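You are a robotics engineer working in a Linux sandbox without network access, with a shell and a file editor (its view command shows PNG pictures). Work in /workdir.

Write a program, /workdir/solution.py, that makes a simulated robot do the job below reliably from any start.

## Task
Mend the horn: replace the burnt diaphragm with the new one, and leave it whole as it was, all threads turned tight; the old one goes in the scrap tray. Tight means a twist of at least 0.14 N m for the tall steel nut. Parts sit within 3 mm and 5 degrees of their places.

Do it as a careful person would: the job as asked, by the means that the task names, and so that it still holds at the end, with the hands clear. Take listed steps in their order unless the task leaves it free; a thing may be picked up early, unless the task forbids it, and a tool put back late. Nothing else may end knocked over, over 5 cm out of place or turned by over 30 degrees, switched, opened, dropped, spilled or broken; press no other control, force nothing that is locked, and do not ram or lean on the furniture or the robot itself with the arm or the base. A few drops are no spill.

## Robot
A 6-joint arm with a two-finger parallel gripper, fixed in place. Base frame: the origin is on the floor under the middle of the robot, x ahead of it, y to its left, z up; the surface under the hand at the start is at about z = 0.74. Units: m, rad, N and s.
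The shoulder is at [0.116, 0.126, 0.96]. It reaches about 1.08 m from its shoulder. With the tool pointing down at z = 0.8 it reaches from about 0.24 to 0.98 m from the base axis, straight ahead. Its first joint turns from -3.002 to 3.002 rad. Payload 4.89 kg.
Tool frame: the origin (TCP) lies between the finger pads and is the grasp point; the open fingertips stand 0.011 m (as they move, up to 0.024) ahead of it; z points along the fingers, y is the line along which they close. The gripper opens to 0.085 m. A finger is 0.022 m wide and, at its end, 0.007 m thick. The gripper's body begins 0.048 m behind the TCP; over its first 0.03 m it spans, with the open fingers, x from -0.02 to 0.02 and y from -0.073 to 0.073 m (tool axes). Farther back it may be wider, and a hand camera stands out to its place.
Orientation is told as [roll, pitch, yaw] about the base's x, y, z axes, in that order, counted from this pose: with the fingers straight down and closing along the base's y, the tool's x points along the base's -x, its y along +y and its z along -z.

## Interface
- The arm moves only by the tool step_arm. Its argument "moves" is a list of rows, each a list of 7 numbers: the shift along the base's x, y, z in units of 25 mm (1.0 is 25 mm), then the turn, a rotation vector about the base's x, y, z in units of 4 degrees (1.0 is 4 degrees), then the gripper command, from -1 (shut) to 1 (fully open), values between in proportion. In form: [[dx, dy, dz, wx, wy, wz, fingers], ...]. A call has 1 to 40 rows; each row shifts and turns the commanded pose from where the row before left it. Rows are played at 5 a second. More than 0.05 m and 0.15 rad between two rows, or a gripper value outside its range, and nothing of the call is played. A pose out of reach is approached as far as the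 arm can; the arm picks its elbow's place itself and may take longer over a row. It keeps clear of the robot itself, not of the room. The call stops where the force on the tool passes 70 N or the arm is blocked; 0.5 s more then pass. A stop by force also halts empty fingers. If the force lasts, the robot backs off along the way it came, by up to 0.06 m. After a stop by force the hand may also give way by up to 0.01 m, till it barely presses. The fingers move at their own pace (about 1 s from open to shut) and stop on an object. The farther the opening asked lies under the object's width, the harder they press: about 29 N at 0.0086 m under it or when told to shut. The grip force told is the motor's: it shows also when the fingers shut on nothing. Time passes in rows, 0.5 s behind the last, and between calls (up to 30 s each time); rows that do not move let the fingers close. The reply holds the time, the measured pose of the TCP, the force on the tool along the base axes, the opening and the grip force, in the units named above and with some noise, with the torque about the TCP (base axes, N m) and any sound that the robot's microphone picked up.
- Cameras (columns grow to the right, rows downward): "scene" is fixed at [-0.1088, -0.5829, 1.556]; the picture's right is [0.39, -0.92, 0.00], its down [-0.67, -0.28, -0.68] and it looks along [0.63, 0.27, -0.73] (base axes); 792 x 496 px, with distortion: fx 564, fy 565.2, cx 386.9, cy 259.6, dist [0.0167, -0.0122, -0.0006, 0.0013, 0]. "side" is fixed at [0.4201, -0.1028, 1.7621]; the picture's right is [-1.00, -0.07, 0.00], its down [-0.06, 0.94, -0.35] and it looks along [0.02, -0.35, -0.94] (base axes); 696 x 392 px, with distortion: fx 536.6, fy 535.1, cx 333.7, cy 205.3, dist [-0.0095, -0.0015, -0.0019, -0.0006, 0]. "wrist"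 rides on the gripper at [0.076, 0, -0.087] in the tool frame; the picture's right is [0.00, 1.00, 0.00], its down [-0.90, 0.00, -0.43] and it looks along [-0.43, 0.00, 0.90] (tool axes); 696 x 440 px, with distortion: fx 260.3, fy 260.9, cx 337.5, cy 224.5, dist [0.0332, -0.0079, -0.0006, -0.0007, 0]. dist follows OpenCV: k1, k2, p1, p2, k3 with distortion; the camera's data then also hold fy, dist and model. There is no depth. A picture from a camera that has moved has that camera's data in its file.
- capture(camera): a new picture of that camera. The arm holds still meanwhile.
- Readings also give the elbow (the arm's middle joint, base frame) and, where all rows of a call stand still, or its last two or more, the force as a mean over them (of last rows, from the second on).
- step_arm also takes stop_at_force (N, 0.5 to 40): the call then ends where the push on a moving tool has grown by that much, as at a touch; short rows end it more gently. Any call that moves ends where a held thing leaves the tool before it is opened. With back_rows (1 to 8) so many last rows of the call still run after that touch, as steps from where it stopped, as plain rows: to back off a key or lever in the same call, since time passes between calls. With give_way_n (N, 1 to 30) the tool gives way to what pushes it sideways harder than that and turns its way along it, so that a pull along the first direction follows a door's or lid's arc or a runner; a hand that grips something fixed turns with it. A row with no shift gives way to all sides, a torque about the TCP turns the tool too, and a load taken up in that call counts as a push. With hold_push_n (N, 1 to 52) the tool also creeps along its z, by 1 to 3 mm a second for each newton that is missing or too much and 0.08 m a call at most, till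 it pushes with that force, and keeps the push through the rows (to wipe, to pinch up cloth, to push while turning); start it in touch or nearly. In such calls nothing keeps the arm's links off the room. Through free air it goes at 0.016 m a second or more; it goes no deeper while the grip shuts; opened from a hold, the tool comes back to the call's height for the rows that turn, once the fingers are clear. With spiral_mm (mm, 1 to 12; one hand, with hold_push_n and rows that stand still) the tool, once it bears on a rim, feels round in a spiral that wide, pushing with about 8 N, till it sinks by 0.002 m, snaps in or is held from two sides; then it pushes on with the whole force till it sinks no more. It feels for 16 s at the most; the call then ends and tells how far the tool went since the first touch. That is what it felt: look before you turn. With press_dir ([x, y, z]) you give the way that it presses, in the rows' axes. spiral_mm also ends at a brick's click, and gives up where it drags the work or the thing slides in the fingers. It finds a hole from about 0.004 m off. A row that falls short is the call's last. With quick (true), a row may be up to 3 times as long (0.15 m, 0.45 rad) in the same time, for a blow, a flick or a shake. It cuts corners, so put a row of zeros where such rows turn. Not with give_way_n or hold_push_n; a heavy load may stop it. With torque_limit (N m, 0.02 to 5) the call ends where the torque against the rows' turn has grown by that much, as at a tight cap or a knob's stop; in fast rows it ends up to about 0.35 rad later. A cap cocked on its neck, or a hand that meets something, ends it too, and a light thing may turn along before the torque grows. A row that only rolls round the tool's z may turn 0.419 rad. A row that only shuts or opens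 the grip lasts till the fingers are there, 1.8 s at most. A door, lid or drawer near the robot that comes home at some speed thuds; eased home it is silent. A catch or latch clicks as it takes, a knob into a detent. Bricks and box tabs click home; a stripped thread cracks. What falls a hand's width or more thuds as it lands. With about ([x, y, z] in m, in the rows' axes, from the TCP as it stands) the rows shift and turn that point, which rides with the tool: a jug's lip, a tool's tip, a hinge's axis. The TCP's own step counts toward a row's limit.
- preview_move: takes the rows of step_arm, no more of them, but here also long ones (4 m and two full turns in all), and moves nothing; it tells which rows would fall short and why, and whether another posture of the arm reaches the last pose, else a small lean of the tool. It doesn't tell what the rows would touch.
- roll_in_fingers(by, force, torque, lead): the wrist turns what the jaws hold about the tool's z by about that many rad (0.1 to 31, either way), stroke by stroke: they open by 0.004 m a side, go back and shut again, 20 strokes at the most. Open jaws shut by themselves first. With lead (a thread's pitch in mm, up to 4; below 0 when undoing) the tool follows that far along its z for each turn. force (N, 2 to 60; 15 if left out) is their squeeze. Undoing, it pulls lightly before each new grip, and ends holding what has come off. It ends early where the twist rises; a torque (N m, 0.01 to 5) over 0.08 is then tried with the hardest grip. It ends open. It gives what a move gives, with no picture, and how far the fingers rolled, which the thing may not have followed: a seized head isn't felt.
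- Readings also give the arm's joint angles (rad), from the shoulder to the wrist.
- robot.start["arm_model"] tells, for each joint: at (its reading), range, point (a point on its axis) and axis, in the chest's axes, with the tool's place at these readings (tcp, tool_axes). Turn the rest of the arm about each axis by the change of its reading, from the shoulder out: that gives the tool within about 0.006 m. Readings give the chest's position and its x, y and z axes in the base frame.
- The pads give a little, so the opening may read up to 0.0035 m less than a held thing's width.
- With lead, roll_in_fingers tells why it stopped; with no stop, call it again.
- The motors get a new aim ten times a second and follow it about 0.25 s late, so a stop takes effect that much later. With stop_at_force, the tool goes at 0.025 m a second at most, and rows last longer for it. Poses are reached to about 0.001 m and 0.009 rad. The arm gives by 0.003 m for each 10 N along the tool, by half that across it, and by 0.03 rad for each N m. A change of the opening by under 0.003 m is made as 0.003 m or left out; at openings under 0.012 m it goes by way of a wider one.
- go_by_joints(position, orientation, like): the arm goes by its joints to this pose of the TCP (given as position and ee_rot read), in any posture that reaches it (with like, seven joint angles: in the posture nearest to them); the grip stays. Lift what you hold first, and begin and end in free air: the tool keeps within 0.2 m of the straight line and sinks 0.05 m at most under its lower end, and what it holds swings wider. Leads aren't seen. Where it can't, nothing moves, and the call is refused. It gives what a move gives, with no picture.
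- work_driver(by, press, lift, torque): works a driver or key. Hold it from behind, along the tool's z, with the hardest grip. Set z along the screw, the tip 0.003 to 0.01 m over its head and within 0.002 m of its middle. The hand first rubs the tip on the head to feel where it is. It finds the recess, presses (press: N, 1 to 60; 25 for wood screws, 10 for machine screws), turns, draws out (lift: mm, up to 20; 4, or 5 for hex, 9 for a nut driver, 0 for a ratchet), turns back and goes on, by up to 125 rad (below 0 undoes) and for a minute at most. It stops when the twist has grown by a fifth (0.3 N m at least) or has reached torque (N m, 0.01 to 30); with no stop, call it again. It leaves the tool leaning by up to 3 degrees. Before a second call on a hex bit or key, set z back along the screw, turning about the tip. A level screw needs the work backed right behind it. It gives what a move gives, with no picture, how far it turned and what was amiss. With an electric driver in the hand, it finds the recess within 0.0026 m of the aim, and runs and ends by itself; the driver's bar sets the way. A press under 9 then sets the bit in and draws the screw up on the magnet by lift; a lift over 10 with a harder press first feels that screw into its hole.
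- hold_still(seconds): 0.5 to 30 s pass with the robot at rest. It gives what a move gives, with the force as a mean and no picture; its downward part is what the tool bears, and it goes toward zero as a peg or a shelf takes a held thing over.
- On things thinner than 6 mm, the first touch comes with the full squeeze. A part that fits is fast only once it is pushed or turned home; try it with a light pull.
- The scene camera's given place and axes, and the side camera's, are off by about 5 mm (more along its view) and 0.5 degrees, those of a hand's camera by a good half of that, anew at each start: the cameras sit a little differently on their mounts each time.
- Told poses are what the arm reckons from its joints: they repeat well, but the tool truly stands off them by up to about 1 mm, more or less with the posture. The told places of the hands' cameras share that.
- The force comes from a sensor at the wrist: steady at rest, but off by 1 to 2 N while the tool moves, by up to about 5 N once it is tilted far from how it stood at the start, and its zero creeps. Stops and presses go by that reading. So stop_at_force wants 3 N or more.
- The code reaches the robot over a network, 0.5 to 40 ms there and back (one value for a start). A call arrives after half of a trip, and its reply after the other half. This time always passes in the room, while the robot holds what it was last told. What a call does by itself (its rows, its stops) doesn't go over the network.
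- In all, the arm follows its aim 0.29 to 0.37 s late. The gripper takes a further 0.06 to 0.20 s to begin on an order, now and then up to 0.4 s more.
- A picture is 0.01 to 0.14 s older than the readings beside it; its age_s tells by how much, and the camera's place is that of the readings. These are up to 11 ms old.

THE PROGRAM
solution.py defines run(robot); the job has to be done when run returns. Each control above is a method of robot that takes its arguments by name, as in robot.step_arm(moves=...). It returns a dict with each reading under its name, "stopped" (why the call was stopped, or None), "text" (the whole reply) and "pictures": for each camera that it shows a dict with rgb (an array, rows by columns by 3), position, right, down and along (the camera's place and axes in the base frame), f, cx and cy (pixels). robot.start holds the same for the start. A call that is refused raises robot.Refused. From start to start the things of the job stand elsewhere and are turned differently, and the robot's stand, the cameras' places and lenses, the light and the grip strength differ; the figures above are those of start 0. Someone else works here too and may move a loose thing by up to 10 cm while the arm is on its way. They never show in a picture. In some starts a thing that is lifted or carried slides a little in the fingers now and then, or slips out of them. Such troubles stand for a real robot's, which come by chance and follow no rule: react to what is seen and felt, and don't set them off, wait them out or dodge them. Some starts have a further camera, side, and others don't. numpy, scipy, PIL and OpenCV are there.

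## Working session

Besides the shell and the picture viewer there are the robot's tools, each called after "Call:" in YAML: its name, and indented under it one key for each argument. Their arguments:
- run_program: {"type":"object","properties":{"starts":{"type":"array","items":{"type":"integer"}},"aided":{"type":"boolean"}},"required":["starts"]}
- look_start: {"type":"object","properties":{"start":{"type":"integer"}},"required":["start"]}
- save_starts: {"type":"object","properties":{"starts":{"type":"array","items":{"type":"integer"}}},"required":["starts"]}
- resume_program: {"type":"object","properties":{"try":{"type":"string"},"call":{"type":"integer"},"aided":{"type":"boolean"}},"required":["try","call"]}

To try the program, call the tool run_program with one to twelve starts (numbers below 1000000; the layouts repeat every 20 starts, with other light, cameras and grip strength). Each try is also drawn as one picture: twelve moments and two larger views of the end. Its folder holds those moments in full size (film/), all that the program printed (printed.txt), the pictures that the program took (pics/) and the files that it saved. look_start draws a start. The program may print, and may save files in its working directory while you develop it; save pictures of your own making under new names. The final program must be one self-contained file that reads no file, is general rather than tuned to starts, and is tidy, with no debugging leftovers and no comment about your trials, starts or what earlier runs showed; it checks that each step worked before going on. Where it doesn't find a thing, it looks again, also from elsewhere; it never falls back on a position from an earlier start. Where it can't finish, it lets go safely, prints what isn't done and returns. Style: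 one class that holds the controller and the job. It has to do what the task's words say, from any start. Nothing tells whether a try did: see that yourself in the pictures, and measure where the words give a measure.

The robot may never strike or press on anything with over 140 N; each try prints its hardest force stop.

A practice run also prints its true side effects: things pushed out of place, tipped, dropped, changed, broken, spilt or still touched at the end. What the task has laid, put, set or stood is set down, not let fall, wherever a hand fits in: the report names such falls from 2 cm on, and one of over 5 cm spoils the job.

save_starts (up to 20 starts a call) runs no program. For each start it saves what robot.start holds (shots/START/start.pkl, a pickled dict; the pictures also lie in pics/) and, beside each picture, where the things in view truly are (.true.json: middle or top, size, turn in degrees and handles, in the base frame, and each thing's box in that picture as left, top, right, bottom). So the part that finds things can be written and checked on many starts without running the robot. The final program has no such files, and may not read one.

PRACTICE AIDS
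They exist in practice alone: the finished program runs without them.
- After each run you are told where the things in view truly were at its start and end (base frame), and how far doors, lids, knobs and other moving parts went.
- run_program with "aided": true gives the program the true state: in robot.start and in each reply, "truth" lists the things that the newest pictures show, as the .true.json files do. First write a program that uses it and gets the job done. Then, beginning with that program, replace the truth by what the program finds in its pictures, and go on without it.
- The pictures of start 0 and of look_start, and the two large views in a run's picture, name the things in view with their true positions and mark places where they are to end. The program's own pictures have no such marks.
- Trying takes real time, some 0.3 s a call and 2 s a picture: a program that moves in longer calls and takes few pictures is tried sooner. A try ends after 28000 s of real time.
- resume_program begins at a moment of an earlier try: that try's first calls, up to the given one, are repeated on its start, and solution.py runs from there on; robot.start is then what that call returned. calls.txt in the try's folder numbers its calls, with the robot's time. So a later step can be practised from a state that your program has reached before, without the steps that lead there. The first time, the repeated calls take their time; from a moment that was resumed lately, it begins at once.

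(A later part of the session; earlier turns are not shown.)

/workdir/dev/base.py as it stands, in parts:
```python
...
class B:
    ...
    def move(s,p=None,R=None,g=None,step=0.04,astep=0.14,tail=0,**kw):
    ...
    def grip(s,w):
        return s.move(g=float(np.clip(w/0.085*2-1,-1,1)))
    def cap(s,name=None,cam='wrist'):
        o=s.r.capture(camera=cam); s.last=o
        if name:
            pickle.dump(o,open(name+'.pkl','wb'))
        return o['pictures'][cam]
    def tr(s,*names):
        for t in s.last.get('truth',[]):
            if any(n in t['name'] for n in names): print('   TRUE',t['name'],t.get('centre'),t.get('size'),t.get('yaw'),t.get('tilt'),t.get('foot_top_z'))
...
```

```bash
cd /workdir && cat dev/dbg.py dev/mk.sh dev/off.py dev/base.py dev/mont.py; ls runs
```

```text
# ------------------------------------------------------------------ DEV ONLY
import pickle, inspect as _insp, traceback
np.set_printoptions(linewidth=200, suppress=True, precision=2)
_LOG = open('log.txt', 'w')
def log(*a): print(*a, file=_LOG); _LOG.flush()
def _stack(n=2, m=7): return '<'.join(f.function for f in _insp.stack()[n:m] if f.function not in ('attempt', 'run', '<module>', 'wrapper'))
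_NAMES = {id(NUT): 'steel nut', id(COVER): 'cover', id(RING): 'foam', id(DIAPHRAGM): 'diaphragm'}
class Proxy:
    def __init__(s, r): s.r = r; s.start = r.start; s.Refused = r.Refused; s.n = 0; s.t = 0; s.truth = r.start.get('truth', [])
    def step_arm(s, **k):
        o = s.r.step_arm(**k); s.n += 1; s.t = o['time_s']
        extra = [l for l in o['text'].split('\n') if l.split(':')[0] not in ('time_s','position','ee_rot','force','wrist_torque','grip_width','grip_force','elbow','chest position','chest axes','joint angles','mean force',"joints allow a turn about the tool's z of")]
        log(s.n, s.t, _stack(3, 7), len(k['moves']), 'p', o['position'], 'r', o['ee_rot'], 'q', o['joint angles'][-1], 'F', o['force'], 'Tz', o['wrist_torque'][2], 'w', o['grip_width'], o['grip_force'], *(['!!', extra] if extra else []))
        return o
    def capture(s, camera):
        o = s.r.capture(camera=camera); s.n += 1; s.truth = o.get('truth', [])
        log(s.n, s.t, 'CAPTURE', _stack(3, 7), '; '.join('%s %s y%s t%s' % (t['name'].split()[0] + t['name'].split()[-1][:3], t['centre'], t.get('yaw'), t.get('tilt')) for t in s.truth if 'centre' in t and 'leaflet' not in t['name'])[:600])
        return o
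class Dev(HornMender):
    def view(s, picture, camera):
        v = super().view(picture, camera); v.n = s.robot.n; v.truth = s.robot.truth
        return v
    def fit(s, views, kind, guess, spread, others=(), **k):
        m0 = s.mount
        f = super().fit(views, kind, guess, spread, others, **k)
        name = _NAMES.get(id(kind)) or ('foam' if len(kind.edges) == len(RING.edges) else 'horn body')
        up = {'steel nut': .0165, 'cover': .019, 'foam': .005, 'diaphragm': .006, 'horn body': -.046}[name]
        c = apply(f.pose, np.array([0, 0, up])); T = [t for t in views[-1].truth if name in t['name'] and 'centre' in t]
        err = ''
        if T:
            t = min(T, key=lambda t: norm(c - t['centre'])); err = 'ERR %s yaw %.1f tilt %s' % ((c - t['centre']) * 1000, np.degrees(wrap(heading(f.pose) - np.radians(t['yaw'] + 90))), t['tilt'])
        d = inv(guess) @ f.pose
        log('   FIT', name, _stack(2, 5), 'GOOD' if s.good(f) else 'BAD', 'shape %.2f col %.2f seen %.2f' % (f.shape, f.colour, f.seen), 'd', d[:3, 3] * 1000, np.degrees(Rotation.from_matrix(d[:3, :3]).as_rotvec()), 'tilt %.1f' % np.degrees(tilt(f.pose)), err)
        s.fits.append(dict(n=[v.n for v in views], views=[(v.hand, v.width) for v in views], truth=views[-1].truth, name=name, kind=kind, guess=guess, spread=spread, others=list(others), k=k, mount=m0, mount1=s.mount, found=f, stack=_stack(2, 6)))
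        return f
    def attempt(s, step):
        log('=====', getattr(step, 'func', step).__name__, [a.name for a in getattr(step, 'args', [])])
        def logged():
            try: step()
            except Exception as e:
                log('TROUBLE', repr(e)); raise
        r = super().attempt(logged)
        s.states.append((s.robot.n, {k: v for k, v in pickle.loads(pickle.dumps({k: v for k, v in vars(s).items() if k not in ('robot', 'fits', 'states')})).items()}))
        return r
def run(robot):
    d = Dev(Proxy(robot)); d.fits = []; d.states = []
    try: d.run()
    except Exception: traceback.print_exc(); log(traceback.format_exc())
    pickle.dump((d.fits, d.states), open('fits.pkl', 'wb'))
#!/bin/sh
cd /workdir; cat dev/sol.py dev/dbg.py > solution.py
import sys,pickle,json,glob,time,re; sys.path.insert(0,'dev')
from sol import *
import sol
np.set_printoptions(linewidth=200,suppress=True,precision=2)
class Fake:
    Refused=KeyError
    def __init__(s,n): s.start=pickle.load(open(f'shots/{n%20}/start.pkl','rb'))
def mender(n):
    m=HornMender(Fake(n)); v=m.view(m.robot.start['pictures']['wrist'],'wrist'); m.cam=inv(m.hand)@v.told; return m
def vload(m,f,w=.085):
    o=pickle.load(open(f,'rb')); v=m.view(o['pictures']['wrist'],'wrist'); v.hand=v.told@inv(m.cam); v.width=w; v.truth=o.get('truth'); return v
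def overlay(m,v,kind,pose,others=(),size=480):
    e=m.edges_in_sight(v,kind,pose,others); al=m.project(v,apply(pose,kind.edges[:,:3])); uv=m.project(v,apply(pose,e[:,:3]))
    c=(al.min(0)+al.max(0))/2; h=(al.max(0)-al.min(0)).max()/2*1.25+6; k=size/2/h
    M=np.array([[k,0,size/2-k*c[0]],[0,k,size/2-k*c[1]]]); im=cv2.warpAffine((v.rgb[...,::-1]/255)**.65*255,M,(size,size),flags=cv2.INTER_CUBIC).clip(0,255).astype(np.uint8)
    for a in uv: cv2.circle(im,tuple(int(z*16) for z in M@np.r_[a,1]),20,(0,255,0),-1,16,4)
    return im
def sheet(ims,f='dev/a.png',cols=4):
    ims=list(ims)
    while len(ims)%cols: ims.append(ims[0]*0)
    cv2.imwrite(f,np.vstack([np.hstack(ims[i:i+cols]) for i in range(0,len(ims),cols)]))
import numpy as np, cv2, pickle, json, time
from scipy.spatial.transform import Rotation as Rot
R0=np.diag([-1.,1.,-1.])
def rot_of(rpy): return Rot.from_euler('xyz',rpy).as_matrix()@R0
def down(yaw,pitch=0.): return Rot.from_euler('z',yaw).as_matrix()@Rot.from_euler('y',pitch).as_matrix()@R0
class B:
    def __init__(s,robot):
        s.r=robot; s.last=robot.start; s.p=np.array(robot.start['position']); s.R=rot_of(robot.start['ee_rot']); s.g=1. ; s.n=0
    def note(s,o,tag=''):
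        s.last=o
        print(tag,'t',o['time_s'],'p',o['position'],'r',o['ee_rot'],'F',o['force'],'T',o['wrist_torque'],'w',o['grip_width'],'gf',o['grip_force'],'stop',o['stopped'])
        extra=[l for l in o['text'].split('\n') if l.split(':')[0] not in ('time_s','position','ee_rot','force','wrist_torque','grip_width','grip_force','elbow','chest position','chest axes')]
        print('     ',extra, list(o.get('pictures',{})))
        return o
    def sync(s):
        s.p=np.array(s.last['position']); s.R=rot_of(s.last['ee_rot'])
    def move(s,p=None,R=None,g=None,step=0.04,astep=0.14,tail=0,**kw):
        p=s.p if p is None else np.array(p,float); R=s.R if R is None else R
        if g is not None: s.g=g
        d=p-s.p; w=Rot.from_matrix(R@s.R.T).as_rotvec()
        n=max(1,int(np.ceil(max(np.linalg.norm(d)/step,np.linalg.norm(w)/astep))))
        row=list(d/n/0.025)+list(w/n/np.radians(4))+[s.g]
        rows=[[float(x) for x in row]]*n+[[0]*6+[float(s.g)]]*tail
        while rows:
            o=s.r.step_arm(moves=rows[:40],**kw); rows=rows[40:]
            s.note(o,'move')
            if o['stopped']: s.sync(); return o
        s.p=p; s.R=R
        return o
    def grip(s,w):
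        return s.move(g=float(np.clip(w/0.085*2-1,-1,1)))
    def cap(s,name=None,cam='wrist'):
        o=s.r.capture(camera=cam); s.last=o
        if name:
            pickle.dump(o,open(name+'.pkl','wb'))
        return o['pictures'][cam]
    def tr(s,*names):
        for t in s.last.get('truth',[]):
            if any(n in t['name'] for n in names): print('   TRUE',t['name'],t.get('centre'),t.get('size'),t.get('yaw'),t.get('tilt'),t.get('foot_top_z'))
    def yaw(s): return np.arctan2(-s.R[1,0],-s.R[0,0])
    def turn(s,yaw,p=None):
        # turn by way of the wrist's middle
        cur=s.yaw(); 
        n=max(1,int(np.ceil(abs(yaw-cur)/2.)))
        p0=s.p.copy(); p=p0 if p is None else np.array(p)
        for k in range(1,n+1): o=s.move(p0+(p-p0)*k/n,down(cur+(yaw-cur)*k/n))
        return o
    def fine(s,p,R,n=4,tol=0.0002):
        p=np.array(p,float)
        for k in range(n):
            m=np.array(s.last['position']); Rm=rot_of(s.last['ee_rot'])
            w=Rot.from_matrix(R@Rm.T).as_rotvec()
            if np.linalg.norm(p-m)<tol and np.linalg.norm(w)<0.003: break
            s.move(s.p+(p-m),Rot.from_rotvec(w).as_matrix()@s.R)
    def settle(s,p,R,rise=0.005):
        p=np.array(p,float)
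        r=np.array([p[0]-0.06,p[1],0.]); r/=np.linalg.norm(r); t=np.cross([0,0,1.],r)
        dp=np.array([0,0,rise])+0.0015*t; dw=0.012*r+np.array([0,0,-0.012])
        def at(k): return p+k*dp, Rot.from_rotvec(k*dw).as_matrix()@R
        s.move(*at(2)); s.move(*at(1))
        e=np.array(s.last['position'])-s.p; ew=Rot.from_matrix(rot_of(s.last['ee_rot'])@s.R.T).as_rotvec()
        s.move(p-e,Rot.from_rotvec(-ew).as_matrix()@R)
        print('SETTLED',np.round((np.array(s.last['position'])-p)*1000,2),np.round(Rot.from_matrix(rot_of(s.last['ee_rot'])@R.T).as_rotvec(),4))
    def spin(s,a,dz=0,rate=0.41,**kw):
        n=max(1,int(np.ceil(abs(a)/rate)))
        z=s.R[:,2]
        row=[0,0,dz/n/0.025]+list(-z*a/n/np.radians(4))+[s.g]
        o=s.note(s.r.step_arm(moves=[[float(x) for x in row]]*n,**kw),'spin')
        if o['stopped'] or 'hold_push_n' in kw: s.sync()
        else: s.p=s.p+[0,0,dz]; s.R=Rot.from_rotvec(-z*a).as_matrix()@s.R
        return o
import sys,cv2,numpy as np,pickle
# usage: mont.py out cols scale [crop x0,y0,x1,y1|-] files...
out,cols,sc,crop=sys.argv[1],int(sys.argv[2]),float(sys.argv[3]),sys.argv[4]
ims=[]
for f in sys.argv[5:]:
    if f.endswith('.pkl'):
        o=pickle.load(open(f,'rb')); o=o.get('pictures',{'w':o}); im=list(o.values())[0]['rgb'][:,:,::-1].copy()
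    else: im=cv2.imread(f)
    if crop!='-':
        x0,y0,x1,y1=map(int,crop.split(',')); im=im[y0:y1,x0:x1]
    im=cv2.resize(im,None,fx=sc,fy=sc,interpolation=cv2.INTER_CUBIC if sc>1 else cv2.INTER_AREA)
    cv2.putText(im,f.split('/')[-1],(5,15),0,0.5,(0,255,255),1); ims.append(im)
h=max(i.shape[0] for i in ims); w=max(i.shape[1] for i in ims)
ims=[cv2.copyMakeBorder(i,0,h-i.shape[0],0,w-i.shape[1],0) for i in ims]
while len(ims)%cols: ims.append(np.zeros_like(ims[0]))
cv2.imwrite(out,np.vstack([np.hstack(ims[i:i+cols]) for i in range(0,len(ims),cols)]))
002_start9
003_start9
004_start9
005_start9
006_start9
007_start9
008_start9
009_start9
010_start0
010_start1
010_start10
010_start12
010_start15
010_start19
010_start2
010_start9
011_start9
012_start9
013_start0
013_start1
013_start2
013_start9
```

```bash
cd /workdir && sed -n 1000,1040p dev/sol.py; sed -n 1,60p runs/013_start0/log.txt | cut -c1-260; grep -n "=====\|TROUBLE" runs/013_start0/log.txt | cut -c1-200
```

```text
        self.tighten(nut)

    def attempt(self, step):
        """Runs a step till it works. Returns None, or what stood in its way last."""
        for _ in range(6):
            try:
                step()
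                return None
            except (RuntimeError, self.robot.Refused) as trouble:
                reason = str(trouble)
                print('Trying again:', reason)
        return reason

    def run(self):
        steps = [('finding the horn', self.survey), ('finding the new diaphragm', partial(self.search, self.spare))]
        steps += [(f'taking off {part.name}', partial(self.take_off, part))
                  for part in (*self.nuts, self.cover, self.ring)]
        steps += [('scrapping the burnt diaphragm', self.scrap)]
        steps += [(f'putting on {part.name}', partial(self.put_on, part))
                  for part in (self.spare, self.ring, self.cover)]
        steps += [(f'screwing on {nut.name}', partial(self.screw_on, nut)) for nut in self.nuts]
        steps += [(f'checking {nut.name}', partial(self.check_tight, nut)) for nut in self.nuts]
        for number, (_, step) in enumerate(steps):
            reason = self.attempt(step)
            if reason:
                print(f'Stopped: {reason}. Not done:', ', '.join(name for name, _ in steps[number:]))
                if self.held:
                    self.attempt(self.park)
                break
        else:
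            print('The horn is mended.')
        self.attempt(lambda: self.rise(max(self.bench + 0.31 - self.aim[2, 3], 0), 0.025))


def run(robot):
    HornMender(robot).run()
===== survey []
1 0.9 fingers<survey<logged 1 p [0.5425, -0.0697, 1.1029] r [0.0, 0.0, -0.001] q -0.421 F [0.0, 0.2, 0.1] Tz -0.01 w 0.0851 0.0
2 4.1 move<travel<closed_horn_at<<genexpr> 12 p [0.5795, -0.3023, 1.0498] r [0.002, -0.002, -0.751] q -0.002 F [-0.2, 0.3, 0.6] Tz 0.01 w 0.0851 0.0
3 4.1 CAPTURE closed_horn_at<<genexpr><<genexpr><survey newdia [0.412, -0.386, 0.773] y-135.0 t0; bluecov [0.597, -0.3, 0.864] y-135.0 t0; tallnut [0.626, -0.33, 0.866] y-135.0 t0; tallnut [0.608, -0.259, 0.866] y-135.0 t0; tallnut [0.556, -0.311, 0.866] y-135
   FIT horn body fit_horn<closed_horn_at<<genexpr> GOOD shape 0.80 col 1.00 seen 0.76 d [-2.89 -1.31  7.09] [ 0.    0.   -1.29] tilt 0.0 ERR [-2.54  0.57  7.09] yaw -0.0 tilt 0
4 6.9 move<survey<logged 3 p [0.5943, -0.2984, 1.0498] r [0.002, -0.002, -0.733] q 0.002 F [-0.2, -0.4, -0.3] Tz 0.02 w 0.0851 0.0
5 7.8 spin<views_around<survey<logged 1 p [0.5943, -0.2984, 1.0498] r [0.002, -0.002, -0.733] q 0.002 F [-0.2, 0.0, -0.3] Tz 0.02 w 0.0851 0.1
6 8.9 views_around<survey<logged 2 p [0.5943, -0.2984, 1.0498] r [0.002, -0.002, -0.733] q 0.002 F [-0.4, -0.1, -0.3] Tz 0.02 w 0.0851 0.2
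7 8.9 CAPTURE views_around<survey<logged newdia [0.412, -0.386, 0.773] y-135.0 t0; bluecov [0.597, -0.3, 0.864] y-135.0 t0; tallnut [0.626, -0.33, 0.866] y-135.0 t0; tallnut [0.608, -0.259, 0.866] y-135.0 t0; tallnut [0.556, -0.311, 0.866] y-135.0 t0; hornbod 
8 10.8 spin<views_around<survey<logged 6 p [0.5943, -0.2985, 1.0498] r [0.002, -0.002, -2.826] q 2.096 F [-0.1, -0.1, -0.1] Tz -0.01 w 0.0851 0.1
9 11.9 views_around<survey<logged 2 p [0.5943, -0.2985, 1.0499] r [0.002, -0.002, -2.824] q 2.094 F [-0.3, 0.2, -0.2] Tz -0.01 w 0.0851 0.0
10 11.9 CAPTURE views_around<survey<logged newdia [0.412, -0.386, 0.773] y-135.0 t0; bluecov [0.597, -0.3, 0.864] y-135.0 t0; tallnut [0.626, -0.33, 0.866] y-135.0 t0; tallnut [0.608, -0.259, 0.866] y-135.0 t0; tallnut [0.556, -0.311, 0.866] y-135.0 t0; hornbo
11 14.8 spin<views_around<survey<logged 11 p [0.5944, -0.2989, 1.0499] r [-0.004, 0.0, 1.372] q -2.103 F [0.0, 0.3, 0.4] Tz 0.01 w 0.0851 0.0
12 15.9 views_around<survey<logged 2 p [0.5944, -0.2988, 1.0499] r [-0.003, 0.0, 1.368] q -2.1 F [0.2, 0.2, 0.3] Tz 0.02 w 0.0851 0.0
13 15.9 CAPTURE views_around<survey<logged newdia [0.412, -0.386, 0.773] y-135.0 t0; bluecov [0.597, -0.3, 0.864] y-135.0 t0; tallnut [0.626, -0.33, 0.866] y-135.0 t0; tallnut [0.608, -0.259, 0.866] y-135.0 t0; tallnut [0.556, -0.311, 0.866] y-135.0 t0; hornbo
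   FIT horn body fit_horn<survey<logged GOOD shape 0.62 col 0.90 seen 0.75 d [ 2.97  1.11 -7.31] [0.   0.   0.21] tilt 0.0 ERR [ 0.34 -0.75 -0.22] yaw 0.2 tilt 0
14 17.9 fingers<survey<logged 1 p [0.5944, -0.2988, 1.0499] r [-0.003, 0.0, 1.368] q -2.1 F [0.0, 0.2, 0.4] Tz 0.0 w 0.0123 0.0
15 19.8 move<survey<logged 6 p [0.5974, -0.3001, 0.929] r [-0.003, 0.0, 1.368] q -2.098 F [0.2, 0.2, 0.4] Tz 0.0 w 0.0123 0.2
16 23.8 lower<survey<logged 27 p [0.5971, -0.3001, 0.9069] r [-0.002, 0.0, 1.368] q -2.098 F [0.1, 0.0, 0.9] Tz 0.02 w 0.0123 0.1 !! ["stopped in row 17: the force on the tool changed by as much as was asked; the commanded pose now lies on the row's line, as f
17 24.9 lower<survey<logged 2 p [0.5971, -0.3001, 0.9069] r [-0.002, 0.0, 1.368] q -2.098 F [-0.1, 0.1, 3.3] Tz 0.01 w 0.0123 0.1
18 26.3 move<rise<survey<logged 4 p [0.5971, -0.2998, 0.9178] r [-0.003, 0.0, 1.368] q -2.098 F [0.0, -0.1, -0.2] Tz 0.0 w 0.0123 0.0
19 28.2 fingers<survey<logged 1 p [0.5972, -0.2998, 0.9178] r [-0.003, 0.0, 1.368] q -2.098 F [0.1, 0.2, 0.0] Tz 0.0 w 0.0851 0.0
20 29.1 spin<views_around<survey<logged 1 p [0.5972, -0.2998, 0.9178] r [-0.003, 0.0, 1.368] q -2.098 F [0.4, 0.1, -0.3] Tz 0.0 w 0.0851 0.2
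21 30.2 views_around<survey<logged 2 p [0.5972, -0.2998, 0.9178] r [-0.003, 0.0, 1.368] q -2.098 F [0.1, 0.0, -0.1] Tz 0.0 w 0.0851 0.0
22 30.2 CAPTURE views_around<survey<logged newdia [0.412, -0.386, 0.773] y-135.0 t0; bluecov [0.597, -0.3, 0.864] y-135.0 t0; tallnut [0.626, -0.33, 0.866] y-135.0 t0; tallnut [0.608, -0.259, 0.866] y-135.0 t0; tallnut [0.556, -0.311, 0.866] y-135.0 t0; hornbo
23 33.1 spin<views_around<survey<logged 11 p [0.5971, -0.2998, 0.9178] r [0.003, 0.0, -2.824] q 2.096 F [0.1, 0.1, -0.1] Tz 0.01 w 0.0851 0.0
24 34.2 views_around<survey<logged 2 p [0.5971, -0.2998, 0.9178] r [0.003, 0.0, -2.822] q 2.093 F [0.2, 0.0, 0.0] Tz -0.01 w 0.0851 0.0
25 34.2 CAPTURE views_around<survey<logged newdia [0.412, -0.386, 0.773] y-135.0 t0; bluecov [0.597, -0.3, 0.864] y-135.0 t0; tallnut [0.626, -0.33, 0.866] y-135.0 t0; tallnut [0.608, -0.259, 0.866] y-135.0 t0; tallnut [0.556, -0.311, 0.866] y-135.0 t0; hornbo
26 36.1 spin<views_around<survey<logged 6 p [0.5972, -0.2999, 0.9179] r [0.005, 0.0, -0.729] q 0.0 F [-0.1, 0.4, 0.4] Tz 0.0 w 0.0851 0.1
27 37.2 views_around<survey<logged 2 p [0.5972, -0.2999, 0.9179] r [0.003, 0.0, -0.733] q 0.002 F [-0.2, 0.5, 0.2] Tz 0.0 w 0.0851 0.1
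28 37.2 CAPTURE views_around<survey<logged newdia [0.412, -0.386, 0.773] y-135.0 t0; bluecov [0.597, -0.3, 0.864] y-135.0 t0; tallnut [0.626, -0.33, 0.866] y-135.0 t0; tallnut [0.608, -0.259, 0.866] y-135.0 t0; tallnut [0.556, -0.311, 0.866] y-135.0 t0; hornbo
   FIT horn body fit_horn<survey<logged GOOD shape 0.80 col 0.91 seen 0.73 d [-0.13 -0.09  0.  ] [0.   0.   0.08] tilt 0.0 ERR [ 0.19 -0.72 -0.1 ] yaw 0.3 tilt 0
===== search ['the new diaphragm']
29 38.4 fingers<search<logged 1 p [0.5972, -0.2999, 0.9179] r [0.003, 0.0, -0.733] q 0.002 F [-0.3, 0.3, 0.1] Tz -0.01 w 0.0851 0.0
30 40.7 move<rise<travel<search 8 p [0.5971, -0.3, 1.0495] r [0.003, 0.0, -0.733] q 0.002 F [-0.2, 0.5, -0.2] Tz -0.02 w 0.0851 0.0
31 42.4 move<travel<search<logged 5 p [0.6345, -0.3339, 1.0497] r [0.005, 0.0, -0.733] q 0.002 F [-0.2, 0.3, 0.4] Tz 0.0 w 0.0851 0.1
32 42.4 CAPTURE search<logged newdia [0.412, -0.386, 0.773] y-135.0 t0; bluecov [0.597, -0.3, 0.864] y-135.0 t0; tallnut [0.626, -0.33, 0.866] y-135.0 t0; tallnut [0.608, -0.259, 0.866] y-135.0 t0; tallnut [0.556, -0.311, 0.866] y-135.0 t0; hornbod [0.597, -0.
   FIT diaphragm measure<spot_part<search GOOD shape 0.66 col 1.00 seen 0.83 d [ 1.12 -1.37  0.  ] [ 0.    0.   -4.12] tilt 0.0 ERR [ 1.83 -1.73 -0.1 ] yaw 40.9 tilt 0
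   FIT diaphragm measure<spot_part<search GOOD shape 0.81 col 1.00 seen 0.83 d [ 0.   -0.02  0.  ] [0.   0.   1.37] tilt 0.0 ERR [ 1.82 -1.75 -0.1 ] yaw 0.7 tilt 0
   FIT diaphragm measure<spot_part<search GOOD shape 0.53 col 1.00 seen 0.85 d [2.07 0.72 0.  ] [0.   0.   3.97] tilt 0.0 ERR [ 368.43 -174.23   -0.1 ] yaw 49.0 tilt 0
   FIT diaphragm measure<spot_part<search GOOD shape 0.55 col 1.00 seen 0.85 d [ 0.38 -0.94  0.  ] [0.   0.   2.15] tilt 0.0 ERR [ 369.22 -174.88   -0.1 ] yaw 75.4 tilt 0
   FIT diaphragm measure<spot_part<search BAD shape 0.47 col 1.00 seen 0.09 d [1.53 0.19 0.  ] [ 0.    0.   -0.14] tilt 0.0 ERR [150.48  55.82  -0.1 ] yaw 44.9 tilt 0
   FIT diaphragm measure<spot_part<search BAD shape 0.55 col 1.00 seen 0.07 d [-1.74 -0.42  0.  ] [ 0.  0. -0.] tilt 0.0 ERR [151.74  54.54  -0.1 ] yaw 166.0 tilt 0
   FIT diaphragm measure<spot_part<search BAD shape 0.24 col 1.00 seen 0.84 d [2.14 1.23 0.  ] [ 0.    0.   -6.38] tilt 0.0 ERR [444.27 -48.55  -0.1 ] yaw 38.6 tilt 0
===== take_off ['nut 1']
33 45.5 move<travel<approach<unscrew 8 p [0.6279, -0.3302, 0.9248] r [0.002, -0.003, -0.778] q 0.045 F [0.4, 0.3, 0.7] Tz 0.01 w 0.0851 0.1
34 47.0 fingers<approach<unscrew<take_off 1 p [0.6279, -0.3302, 0.9248] r [0.002, -0.003, -0.778] q 0.045 F [0.4, 0.4, 0.7] Tz 0.0 w 0.0601 0.1
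35 47.0 CAPTURE approach<unscrew<take_off<logged newdia [0.412, -0.386, 0.773] y-135.0 t0; bluecov [0.597, -0.3, 0.864] y-135.0 t0; tallnut [0.626, -0.33, 0.866] y-135.0 t0; tallnut [0.608, -0.259, 0.866] y-135.0 t0; tallnut [0.556, -0.311, 0.866] y-135.0 t0; 
   FIT steel nut measure<approach<unscrew GOOD shape 0.79 col 1.00 seen 0.80 d [-0.44 -0.22  0.  ] [ 0.  0. -0.] tilt 0.0 ERR [ 0.56 -0.12  0.4 ] yaw 0.3 tilt 0
36 48.3 move<settle<approach<unscrew 3 p [0.627, -0.3305, 0.9147] r [0.002, -0.003, -0.778] q 0.045 F [-0.2, 0.1, 0.4] Tz 0.01 w 0.0299 0.0
37 49.5 move<settle<approach<unscrew 3 p [0.6266, -0.3295, 0.9148] r [0.002, -0.003, -0.778] q 0.045 F [-0.3, 0.0, 0.2] Tz 0.01 w 0.0299 0.0
38 50.8 move<settle<approach<unscrew 3 p [0.627, -0.3303, 0.915] r [-0.004, 0.009, -0.778] q 0.047 F [-0.1, 0.3, 0.1] Tz 0.01 w 0.0299 0.0
39 52.7 lower<approach<unscrew<take_off 6 p [0.6267, -0.3299, 0.8946] r [-0.004, 0.009, -0.778] q 0.047 F [-0.2, 0.0, 0.4] Tz 0.02 w 0.0299 0.1
40 54.0 fingers<close_on<unscrew<take_off 1 p [0.6263, -0.3303, 0.8948] r [-0.005, 0.009, -0.778] q 0.047 F [-3.1, -1.4, 0.9] Tz 0.01 w 0.02 28.5
41 55.7 fingers<regrip<unscrew<take_off 1 p [0.6262, -0.3303, 0.8948] r [0.004, 0.005, -0.778] q 0.044 F [-0.4, 0.3, 0.2] Tz 0.03 w 0.026 0.0
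42 57.8 spin<regrip<unscrew<take_off 7 p [0.6264, -0.3302, 0.8947] r [0.005, -0.003, 2.695] q 2.857 F [-0.4, 0.3, 0.2] Tz 0.0 w 0.026 0.1
43 59.0 fingers<regrip<unscrew<take_off 1 p [0.6264, -0.3303, 0.8947] r [0.005, -0.003, 2.696] q 2.855 F [0.2, 0.7, 0.2] Tz 0.06 w 0.0187 29.2
44 62.5 spin<unscrew<take_off<logged 14 p [0.6264, -0.3305, 0.8955] r [0.007, 0.0, 2.112] q -2.843 F [-0.2, 0.0, -0.6] Tz -0.01 w 0.0185 28.7
45 63.6 fingers<regrip<unscrew<take_off 1 p [0.6265, -0.3306, 0.8965] r [0.007, 0.0, 2.112] q -2.843 F [-0.3, 0.3, 0.0] Tz 0.0 w 0.0255 0.0
46 67.1 spin<regrip<unscrew<take_off 14 p [0.6264, -0.3307, 0.8963] r [-0.002, -0.004, 2.703] q 2.845 F [-0.3, 0.4, 0.2] Tz 0.0 w 0.0255 0.0
1:===== survey []
33:===== search ['the new diaphragm']
45:===== take_off ['nut 1']
95:TROUBLE RuntimeError('nut 1 is not in the fingers as it should be')
111:===== take_off ['nut 2']
165:TROUBLE RuntimeError('nut 2 is not in the fingers as it should be')
181:===== take_off ['nut 3']
235:TROUBLE RuntimeError('nut 3 is not in the fingers as it should be')
243:TROUBLE RuntimeError('nut 3 is not in the fingers as it should be')
251:TROUBLE RuntimeError('nut 3 is not in the fingers as it should be')
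259:TROUBLE RuntimeError('nut 3 is not in the fingers as it should be')
275:===== take_off ['the cover']
305:===== take_off ['the foam ring']
317:TROUBLE RuntimeError('stopped in row 5: the held thing left the tool; the commanded pose is now the measured one')
333:TROUBLE RuntimeError('the foam ring met nothing to stand on')
343:TROUBLE RuntimeError('the foam ring met nothing to stand on')
353:TROUBLE RuntimeError('the foam ring met nothing to stand on')
363:TROUBLE RuntimeError('the foam ring met nothing to stand on')
373:TROUBLE RuntimeError('the foam ring met nothing to stand on')
374:===== park []
384:TROUBLE RuntimeError('the foam ring met nothing to stand on')
394:TROUBLE RuntimeError('the foam ring met nothing to stand on')
404:TROUBLE RuntimeError('the foam ring met nothing to stand on')
414:TROUBLE RuntimeError('the foam ring met nothing to stand on')
424:TROUBLE RuntimeError('the foam ring met nothing to stand on')
434:TROUBLE RuntimeError('the foam ring met nothing to stand on')
435:===== <lambda> []
```

```bash
cd /workdir && sed -n 275,335p runs/013_start0/log.txt | cut -c1-300; sed -n 262,275p runs/013_start0/calls.txt | cut -c1-200; ls runs/013_start0 | head
```

```text
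===== take_off ['the cover']
239 419.9 move<rise<travel<approach 8 p [0.4121, -0.2671, 0.945] r [0.003, 0.038, -0.951] q -0.007 F [0.7, -0.3, -0.2] Tz -0.01 w 0.0596 0.1
240 422.1 move<travel<approach<pick 8 p [0.5973, -0.3008, 0.945] r [0.002, 0.004, -0.78] q 0.051 F [0.0, 0.0, 0.1] Tz 0.0 w 0.0596 0.1
241 423.4 move<travel<approach<pick 3 p [0.5971, -0.3011, 0.9236] r [0.002, 0.004, -0.78] q 0.051 F [0.1, 0.1, 0.4] Tz 0.02 w 0.0596 0.1
242 424.3 fingers<approach<pick<take_off 1 p [0.5971, -0.3011, 0.9237] r [0.002, 0.004, -0.78] q 0.051 F [0.0, 0.2, 0.5] Tz 0.02 w 0.0596 0.1
243 424.3 CAPTURE approach<pick<take_off<logged newdia [0.412, -0.386, 0.773] y-135.0 t0; bluecov [0.597, -0.3, 0.864] y-135.0 t0; tallnut [0.449, -0.222, 0.756] y112.0 t0; tallnut [0.49, -0.17, 0.756] y120.0 t0; tallnut [0.411, -0.265, 0.756] y104.0 t0; hornbod [0.597, -0.3, 0.799] y-135.0 t0; gree
   FIT cover measure<approach<pick GOOD shape 0.77 col 1.00 seen 0.94 d [ 0.22 -0.    0.  ] [0.   0.   0.45] tilt 0.0 ERR [ 0.34 -0.88 -0.1 ] yaw 0.7 tilt 0
   FIT cover measure<approach<pick GOOD shape 0.77 col 1.00 seen 0.94 d [ 0.02 -0.04  0.  ] [ 0.    0.   -0.13] tilt 0.0 ERR [ 0.33 -0.92 -0.1 ] yaw 0.0 tilt 0
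244 425.7 move<settle<approach<pick 3 p [0.5973, -0.301, 0.9131] r [0.002, 0.004, -0.78] q 0.051 F [0.3, 0.4, 0.7] Tz 0.02 w 0.0455 0.0
245 427.3 lower<approach<pick<take_off 5 p [0.5971, -0.3009, 0.8944] r [0.002, 0.004, -0.78] q 0.051 F [0.5, -0.2, 0.1] Tz 0.02 w 0.0455 0.1
246 428.6 fingers<close_on<pick<take_off 1 p [0.5971, -0.3009, 0.8944] r [0.002, 0.004, -0.78] q 0.051 F [0.3, -0.1, 0.2] Tz 0.02 w 0.0299 28.4
247 430.7 move<rise<take_up<pick 7 p [0.5972, -0.3011, 0.9138] r [0.002, 0.004, -0.78] q 0.051 F [0.5, 0.3, -1.6] Tz 0.01 w 0.0299 29.1
248 430.7 CAPTURE inspect<take_up<pick<take_off newdia [0.412, -0.386, 0.773] y-135.0 t0; bluecov [0.597, -0.3, 0.883] y-135.0 t0; tallnut [0.449, -0.222, 0.756] y112.0 t0; tallnut [0.49, -0.17, 0.756] y120.0 t0; tallnut [0.411, -0.265, 0.756] y104.0 t0; hornbod [0.597, -0.3, 0.799] y-135.0 t0; gree
   FIT cover inspect<take_up<pick GOOD shape 0.82 col 0.96 seen 0.71 d [ 0.48  0.17 -0.64] [ 0.05 -0.53  0.19] tilt 0.5 ERR [ 0.71 -1.26 -0.34] yaw 0.2 tilt 0
249 432.2 move<rise<travel<park 4 p [0.5973, -0.301, 0.9454] r [0.002, 0.004, -0.78] q 0.051 F [0.0, 0.3, -1.5] Tz -0.01 w 0.0299 29.3
250 434.9 move<travel<park<take_off 10 p [0.6081, -0.1076, 0.9451] r [0.003, -0.004, -0.436] q -0.002 F [0.3, 0.1, -1.0] Tz 0.01 w 0.0299 28.9
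251 434.9 CAPTURE park<take_off<logged newdia [0.412, -0.386, 0.773] y-135.0 t0; orangerin [0.597, -0.3, 0.858] y-135.0 t0; bluecov [0.608, -0.107, 0.914] y-115.0 t0; tallnut [0.449, -0.222, 0.756] y112.0 t0; tallnut [0.49, -0.17, 0.756] y120.0 t0; tallnut [0.411, -0.265, 0.756] y104.0 t0; burntdia 
252 436.4 move<travel<set_down<park 4 p [0.5718, -0.0904, 0.945] r [0.002, 0.009, -0.436] q 0.0 F [0.9, -0.1, -0.8] Tz 0.02 w 0.0299 28.4
253 438.7 move<travel<set_down<park 8 p [0.5719, -0.0912, 0.8026] r [0.002, 0.009, -0.436] q -0.002 F [0.2, 0.1, -0.9] Tz 0.0 w 0.0299 29.0
254 438.7 CAPTURE inspect<set_down<park<take_off newdia [0.412, -0.386, 0.773] y-135.0 t0; bluecov [0.571, -0.09, 0.772] y-115.0 t0; tallnut [0.449, -0.222, 0.756] y112.0 t0; tallnut [0.49, -0.17, 0.756] y120.0 t0; tallnut [0.411, -0.265, 0.756] y104.0 t0; hornbod [0.597, -0.3, 0.799] y-135.0 t0; gr
   FIT cover inspect<set_down<park GOOD shape 0.79 col 1.00 seen 0.70 d [ 0.2   0.05 -0.12] [-0.02 -0.09  0.1 ] tilt 0.3 ERR [ 1.48 -1.14 -0.67] yaw 0.0 tilt 0
255 440.0 move<set_down<park<take_off 3 p [0.5717, -0.0908, 0.7943] r [0.002, 0.009, -0.436] q -0.002 F [0.4, 0.1, -1.0] Tz 0.02 w 0.0299 28.7
256 441.8 lower<set_down<park<take_off 9 p [0.5718, -0.0912, 0.7896] r [0.002, 0.009, -0.436] q -0.002 F [0.7, 0.0, 0.2] Tz 0.03 w 0.0299 28.8 !! ["stopped in row 6: the force on the tool changed by as much as was asked; the commanded pose now lies on the row's line, as far along as the tool got"]
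257 442.9 lower<set_down<park<take_off 2 p [0.5718, -0.0912, 0.7896] r [0.002, 0.009, -0.436] q -0.002 F [0.9, 0.3, 2.2] Tz 0.04 w 0.0299 29.0
258 443.9 fingers<let_go<set_down<park 1 p [0.5721, -0.0909, 0.7889] r [0.0, 0.017, -0.437] q 0.0 F [0.1, 0.1, 0.4] Tz 0.03 w 0.046 0.1
259 445.8 move<rise<let_go<set_down 6 p [0.5716, -0.0908, 0.8185] r [0.0, 0.017, -0.437] q 0.0 F [0.3, 0.1, -0.2] Tz -0.01 w 0.046 0.0
260 447.1 fingers<set_down<park<take_off 1 p [0.5717, -0.0908, 0.8185] r [0.001, 0.017, -0.437] q 0.0 F [0.1, 0.0, -0.3] Tz -0.02 w 0.0601 0.1
261 447.1 CAPTURE set_down<park<take_off<logged newdia [0.412, -0.386, 0.773] y-135.0 t0; bluecov [0.572, -0.09, 0.759] y-115.0 t0; tallnut [0.449, -0.222, 0.756] y112.0 t0; tallnut [0.49, -0.17, 0.756] y120.0 t0; tallnut [0.411, -0.265, 0.756] y104.0 t0; hornbod [0.597, -0.3, 0.799] y-135.0 t0; gre
   FIT cover measure<set_down<park GOOD shape 0.79 col 1.00 seen 0.94 d [-0.08  0.34  0.  ] [0.   0.   0.04] tilt 0.0 ERR [ 0.55 -0.83 -0.1 ] yaw -0.0 tilt 0
   FIT cover measure<set_down<park GOOD shape 0.79 col 1.00 seen 0.94 d [-0.  0.  0.] [ 0.    0.   -0.57] tilt 0.0 ERR [ 0.55 -0.83 -0.1 ] yaw -0.0 tilt 0
===== take_off ['the foam ring']
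262 449.4 move<rise<travel<approach 8 p [0.5717, -0.0906, 0.9454] r [0.0, 0.017, -0.437] q 0.0 F [0.1, 0.1, -0.1] Tz -0.01 w 0.0601 0.0
263 451.9 move<travel<approach<pick 9 p [0.5969, -0.3002, 0.9454] r [-0.004, 0.007, -0.777] q 0.049 F [0.4, 0.2, -0.1] Tz 0.01 w 0.0601 0.1
264 453.4 move<travel<approach<pick 4 p [0.5967, -0.3, 0.9061] r [-0.004, 0.007, -0.777] q 0.049 F [0.5, 0.1, 0.5] Tz 0.02 w 0.0601 0.1
265 454.7 fingers<approach<pick<take_off 1 p [0.5967, -0.3001, 0.9061] r [-0.004, 0.007, -0.777] q 0.049 F [0.7, 0.1, 0.4] Tz 0.02 w 0.068 0.1
266 454.7 CAPTURE approach<pick<take_off<logged newdia [0.412, -0.386, 0.773] y-135.0 t0; orangerin [0.597, -0.3, 0.858] y-135.0 t0; bluecov [0.572, -0.09, 0.759] y-115.0 t0; tallnut [0.449, -0.222, 0.756] y112.0 t0; tallnut [0.49, -0.17, 0.756] y120.0 t0; tallnut [0.411, -0.265, 0.756] y104.0 t0; b
   FIT foam measure<approach<pick GOOD shape 0.84 col 1.00 seen 0.78 d [ 0.37 -0.04  0.  ] [ 0.  0. -0.] tilt 0.0 
267 456.0 move<settle<approach<pick 3 p [0.5971, -0.3002, 0.8964] r [-0.004, 0.007, -0.777] q 0.049 F [0.6, 0.1, 0.7] Tz 0.02 w 0.068 0.0
268 457.2 move<settle<approach<pick 3 p [0.5972, -0.301, 0.8955] r [0.005, 0.004, -0.777] q 0.044 F [0.5, 0.0, 0.7] Tz 0.02 w 0.068 0.1
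269 458.9 lower<approach<pick<take_off 5 p [0.5973, -0.3011, 0.8765] r [0.005, 0.004, -0.777] q 0.044 F [0.1, 0.1, 0.2] Tz 0.01 w 0.068 0.0
270 460.2 fingers<close_on<pick<take_off 1 p [0.5974, -0.3011, 0.8767] r [0.005, 0.004, -0.786] q 0.052 F [0.3, 0.3, 0.9] Tz 0.01 w 0.0561 11.8
271 461.4 move<rise<take_up<pick 7 p [0.5972, -0.3013, 0.892] r [0.005, 0.004, -0.786] q 0.052 F [0.5, 0.0, 0.2] Tz -0.01 w 0.0517 1.5 !! ['stopped in row 5: the held thing left the tool; the commanded pose is now the measured one']
TROUBLE RuntimeError('stopped in row 5: the held thing left the tool; the commanded pose is now the measured one')
272 463.1 move<rise<travel<park 5 p [0.5972, -0.3011, 0.9444] r [0.005, 0.004, -0.786] q 0.052 F [0.2, -0.2, -0.1] Tz 0.0 w 0.0517 1.4
273 466.0 move<travel<park<take_off 11 p [0.4308, -0.1734, 0.9441] r [0.002, -0.003, -0.768] q -0.005 F [0.6, -0.1, 0.2] Tz 0.0 w 0.0517 1.5
274 466.0 CAPTURE park<take_off<logged newdia [0.412, -0.386, 0.773] y-135.0 t0; orangerin [0.431, -0.173, 0.922] y-134.0 t1; bluecov [0.572, -0.09, 0.759] y-115.0 t0; tallnut [0.449, -0.222, 0.756] y112.0 t0; tallnut [0.49, -0.17, 0.756] y120.0 t0; tallnut [0.411, -0.265, 0.756] y104.0 t0; burntdia
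275 467.5 move<travel<set_down<park 4 p [0.4021, -0.1458, 0.9442] r [0.005, 0.005, -0.768] q -0.007 F [0.6, -0.1, -0.1] Tz 0.0 w 0.0517 1.3
276 470.0 move<travel<set_down<park 9 p [0.4025, -0.1458, 0.7754] r [0.005, 0.005, -0.768] q -0.005 F [0.2, 0.6, 0.5] Tz 0.0 w 0.0517 1.1
277 470.0 CAPTURE inspect<set_down<park<take_off newdia [0.412, -0.386, 0.773] y-135.0 t0; orangerin [0.402, -0.145, 0.753] y-134.0 t0; bluecov [0.572, -0.09, 0.759] y-115.0 t0; tallnut [0.449, -0.222, 0.756] y112.0 t0; tallnut [0.49, -0.17, 0.756] y120.0 t0; tallnut [0.411, -0.265, 0.756] y104.0 t0
   FIT foam inspect<set_down<park GOOD shape 0.68 col 1.00 seen 0.80 d [-0.52  0.34 -3.09] [ 0.09 -0.6  -0.  ] tilt 0.6 
278 471.3 move<set_down<park<take_off 3 p [0.403, -0.1466, 0.7705] r [0.009, 0.014, -0.768] q -0.01 F [0.4, 0.3, 0.5] Tz 0.01 w 0.0517 1.5
279 473.1 lower<set_down<park<take_off 9 p [0.403, -0.1467, 0.7657] r [0.009, 0.014, -0.768] q -0.009 F [0.3, 0.3, 0.3] Tz 0.0 w 0.0517 1.2 !! ["stopped in row 6: the force on the tool changed by as much as was asked; the commanded pose now lies on the row's line, as far along as the tool got"]
280 474.1 lower<set_down<park<take_off 2 p [0.403, -0.1465, 0.765] r [0.009, 0.014, -0.768] q -0.009 F [0.4, 0.2, 0.1] Tz 0.01 w 0.0517 1.1
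281 475.3 lower<set_down<park<take_off 4 p [0.4025, -0.1466, 0.7641] r [0.003, 0.015, -0.768] q -0.007 F [0.4, 0.5, -0.1] Tz 0.02 w 0.0517 0.8 !! ["stopped in row 3: the force on the tool changed by as much as was asked; the commanded pose now lies on the row's line, as far along as the tool got"]
282 476.4 lower<set_down<park<take_off 2 p [0.4026, -0.1467, 0.7632] r [0.002, 0.015, -0.768] q -0.007 F [0.7, 0.4, 0.3] Tz 0.03 w 0.0517 1.6
283 477.8 lower<set_down<park<take_off 3 p [0.4026, -0.1469, 0.7612] r [0.002, 0.016, -0.77] q -0.003 F [0.3, 0.2, 0.4] Tz 0.01 w 0.0517 1.3 !! ["stopped in row 3: the force on the tool changed by as much as was asked; the commanded pose now lies on the row's line, as far along as the tool got"]
284 478.8 lower<set_down<park<take_off 2 p [0.4026, -0.147, 0.7608] r [0.002, 0.016, -0.77] q -0.003 F [0.2, 0.1, 1.6] Tz -0.01 w 0.0517 1.6
285 479.7 lower<set_down<park<take_off 1 p [0.4025, -0.1466, 0.7607] r [0.0, 0.014, -0.77] q -0.002 F [0.9, -1.6, 2.8] Tz 0.01 w 0.0519 2.3
TROUBLE RuntimeError('the foam ring met nothing to stand on')
286 482.4 move<rise<travel<park 10 p [0.4019, -0.1459, 0.9455] r [0.002, 0.016, -0.77] q -0.003 F [0.3, 0.2, -0.2] Tz 0.0 w 0.0517 1.5
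287 483.9 move<travel<park<take_off 4 p [0.4306, -0.1732, 0.9454] r [-0.006, -0.002, -0.77] q 0.002 F [-0.1, 0.4, -0.2] Tz 0.01 w 0.0517 1.0
262 449.4 s step_arm
263 451.9 s step_arm
264 453.4 s step_arm
265 454.7 s step_arm
266 454.7 s capture
267 456.0 s step_arm
268 457.2 s step_arm
269 458.9 s step_arm
270 460.2 s step_arm
271 461.4 s step_arm
272 463.1 s step_arm
273 466.0 s step_arm
274 466.0 s capture
275 467.5 s step_arm
calls.txt
film
film.png
fits.pkl
log.txt
pics
printed.txt
solution.py
```

```bash
cd /workdir && cat dev/base.py > solution.py && cat >> solution.py <<'EOF'
def run(robot):
    b=B(robot); b.g=0.068/0.0425-1
    b.move(b.p-[0,0,0.001],tail=1)
    b.grip(0.046)
    b.move(tail=3)
    b.cap('a0'); b.tr('ring','burnt')
    for k in range(6):
        b.move(b.p+[0,0,0.002],tail=1)
    b.cap('a1'); b.tr('ring','burnt')
    b.move(b.p+[0,0,0.02],step=0.005,tail=1)
    b.cap('a2'); b.tr('ring','burnt')
    b.move(b.p+[0,0,0.04],step=0.025,tail=1)
    b.move(b.p+[-0.15,0.1,0.0],step=0.035,tail=1)
    b.cap('a3'); b.tr('ring','burnt')
    b.grip(0.04)
    b.cap('a4'); b.tr('ring','burnt')
    b.grip(0.03)
    b.cap('a5'); b.tr('ring','burnt')
EOF
```

```text
(no output)
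```

Call:
resume_program:
  try: "013_start0"
  call: 269
  aided: true

```text
start 0: the program ran to its end; ended at 477 s after 20 calls; force stops 0; side effects: horn ring is still touched; picture: runs/014_start0/film.png
truly, at the start (base frame, m): new diaphragm middle [0.412, -0.386, 0.773], turned -135.0 degrees; blue rear cover middle [0.597, -0.3, 0.864], turned -135.0 degrees; tall steel nut middle [0.626, -0.33, 0.866], turned -135.0 degrees; tall steel nut middle [0.608, -0.259, 0.866], turned -135.0 degrees; tall steel nut middle [0.556, -0.311, 0.866], turned -135.0 degrees; scrap tray top [0.273, -0.462, 0.744], turned -116.0 degrees; horn body middle [0.597, -0.3, 0.799], turned -135.0 degrees
truly, at the end (base frame, m): new diaphragm middle [0.412, -0.386, 0.773], turned -135.0 degrees; orange damping ring middle [0.447, -0.2, 0.925], turned -135.0 degrees; blue rear cover middle [0.572, -0.09, 0.759], turned -115.0 degrees; tall steel nut middle [0.449, -0.222, 0.756], turned 112.0 degrees; tall steel nut middle [0.49, -0.17, 0.756], turned 120.0 degrees; tall steel nut middle [0.411, -0.265, 0.756], turned 104.0 degrees; burnt diaphragm middle [0.597, -0.301, 0.851], turned -135.0 degrees; scrap tray top [0.273, -0.462, 0.744], turned -116.0 degrees; horn body middle [0.597, -0.3, 0.799], turned -135.0 degrees; green spares carton middle [0.412, -0.386, 0.752], turned -160.0 degrees; scrap tray middle [0.273, -0.462, 0.751], turned -116.0 degrees
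f 2.7 stop None
      ['joint angles: [-0.733, 0.426, 0.0, 1.731, 2.154, 1.566, 0.052]', "joints allow a turn about the tool's z of: [2.967, -2.967]"] []
   TRUE orange damping ring [0.597, -0.3, 0.87] [0.056, 0.056, 0.01] -135.0 1 [0.864, 0.876]
   TRUE burnt diaphragm [0.597, -0.301, 0.851] [0.056, 0.06, 0.018] -135.0 0 [0.842, 0.86]
move t 471.1 p [0.5971, -0.3012, 0.9072] r [0.005, 0.004, -0.785] F [0.1, 0.0, -0.3] T [0.0, 0.01, -0.01] w 0.0473 gf 3.3 stop None
      ['joint angles: [-0.733, 0.4, 0.0, 1.712, 2.108, 1.566, 0.052]', "joints allow a turn about the tool's z of: [2.967, -2.967]"] []
   TRUE orange damping ring [0.597, -0.3, 0.89] [0.056, 0.056, 0.01] -135.0 1 [0.884, 0.895]
   TRUE burnt diaphragm [0.597, -0.301, 0.851] [0.056, 0.06, 0.018] -135.0 0 [0.842, 0.86]
move t 472.5 p [0.5971, -0.3009, 0.9476] r [0.005, 0.004, -0.785] F [0.1, 0.0, -0.1] T [0.01, 0.01, -0.02] w 0.0473 gf 2.5 stop None
      ['joint angles: [-0.733, 0.354, 0.0, 1.66, 2.011, 1.566, 0.052]', "joints allow a turn about the tool's z of: [2.967, -2.967]"] []
move t 474.5 p [0.4473, -0.2007, 0.9475] r [0.005, 0.004, -0.785] F [0.5, -0.3, 0.2] T [0.06, 0.04, 0.02] w 0.0473 gf 2.6 stop None
      ['joint angles: [-0.792, -0.058, 0.0, 2.149, 2.087, 1.566, -0.009]', "joints allow a turn about the tool's z of: [2.967, -2.967]"] []
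   TRUE orange damping ring [0.447, -0.2, 0.93] [0.056, 0.056, 0.01] -135.0 1 [0.924, 0.935]
   TRUE burnt diaphragm [0.597, -0.301, 0.851] [0.056, 0.06, 0.018] -135.0 0 [0.842, 0.86]
move t 475.6 p [0.4474, -0.2008, 0.9475] r [0.005, 0.004, -0.785] F [0.5, -0.3, 0.1] T [0.06, 0.07, 0.01] w 0.042 gf 6.6 stop None
      ['mean force: [0.5, -0.29, -0.02]', 'joint angles: [-0.792, -0.058, 0.0, 2.147, 2.086, 1.566, -0.007]', "joints allow a turn about the tool's z of: [2.967, -2.967]"] []
   TRUE orange damping ring [0.447, -0.2, 0.927] [0.056, 0.056, 0.01] -135.0 1 [0.921, 0.932]
   TRUE burnt diaphragm [0.597, -0.301, 0.851] [0.056, 0.06, 0.018] -135.0 0 [0.842, 0.86]
move t 477.4 p [0.4474, -0.2008, 0.9475] r [0.005, 0.004, -0.785] F [0.6, -0.4, -0.1] T [0.06, 0.07, 0.01] w 0.0356 gf 15.9 stop None
      ['mean force: [0.5, -0.27, -0.01]', 'joint angles: [-0.792, -0.058, 0.0, 2.147, 2.086, 1.566, -0.007]', "joints allow a turn about the tool's z of: [2.967, -2.967]"] []
   TRUE orange damping ring [0.447, -0.2, 0.925] [0.056, 0.056, 0.01] -135.0 1 [0.92, 0.931]
   TRUE burnt diaphragm [0.597, -0.301, 0.851] [0.056, 0.06, 0.018] -135.0 0 [0.842, 0.86]
```

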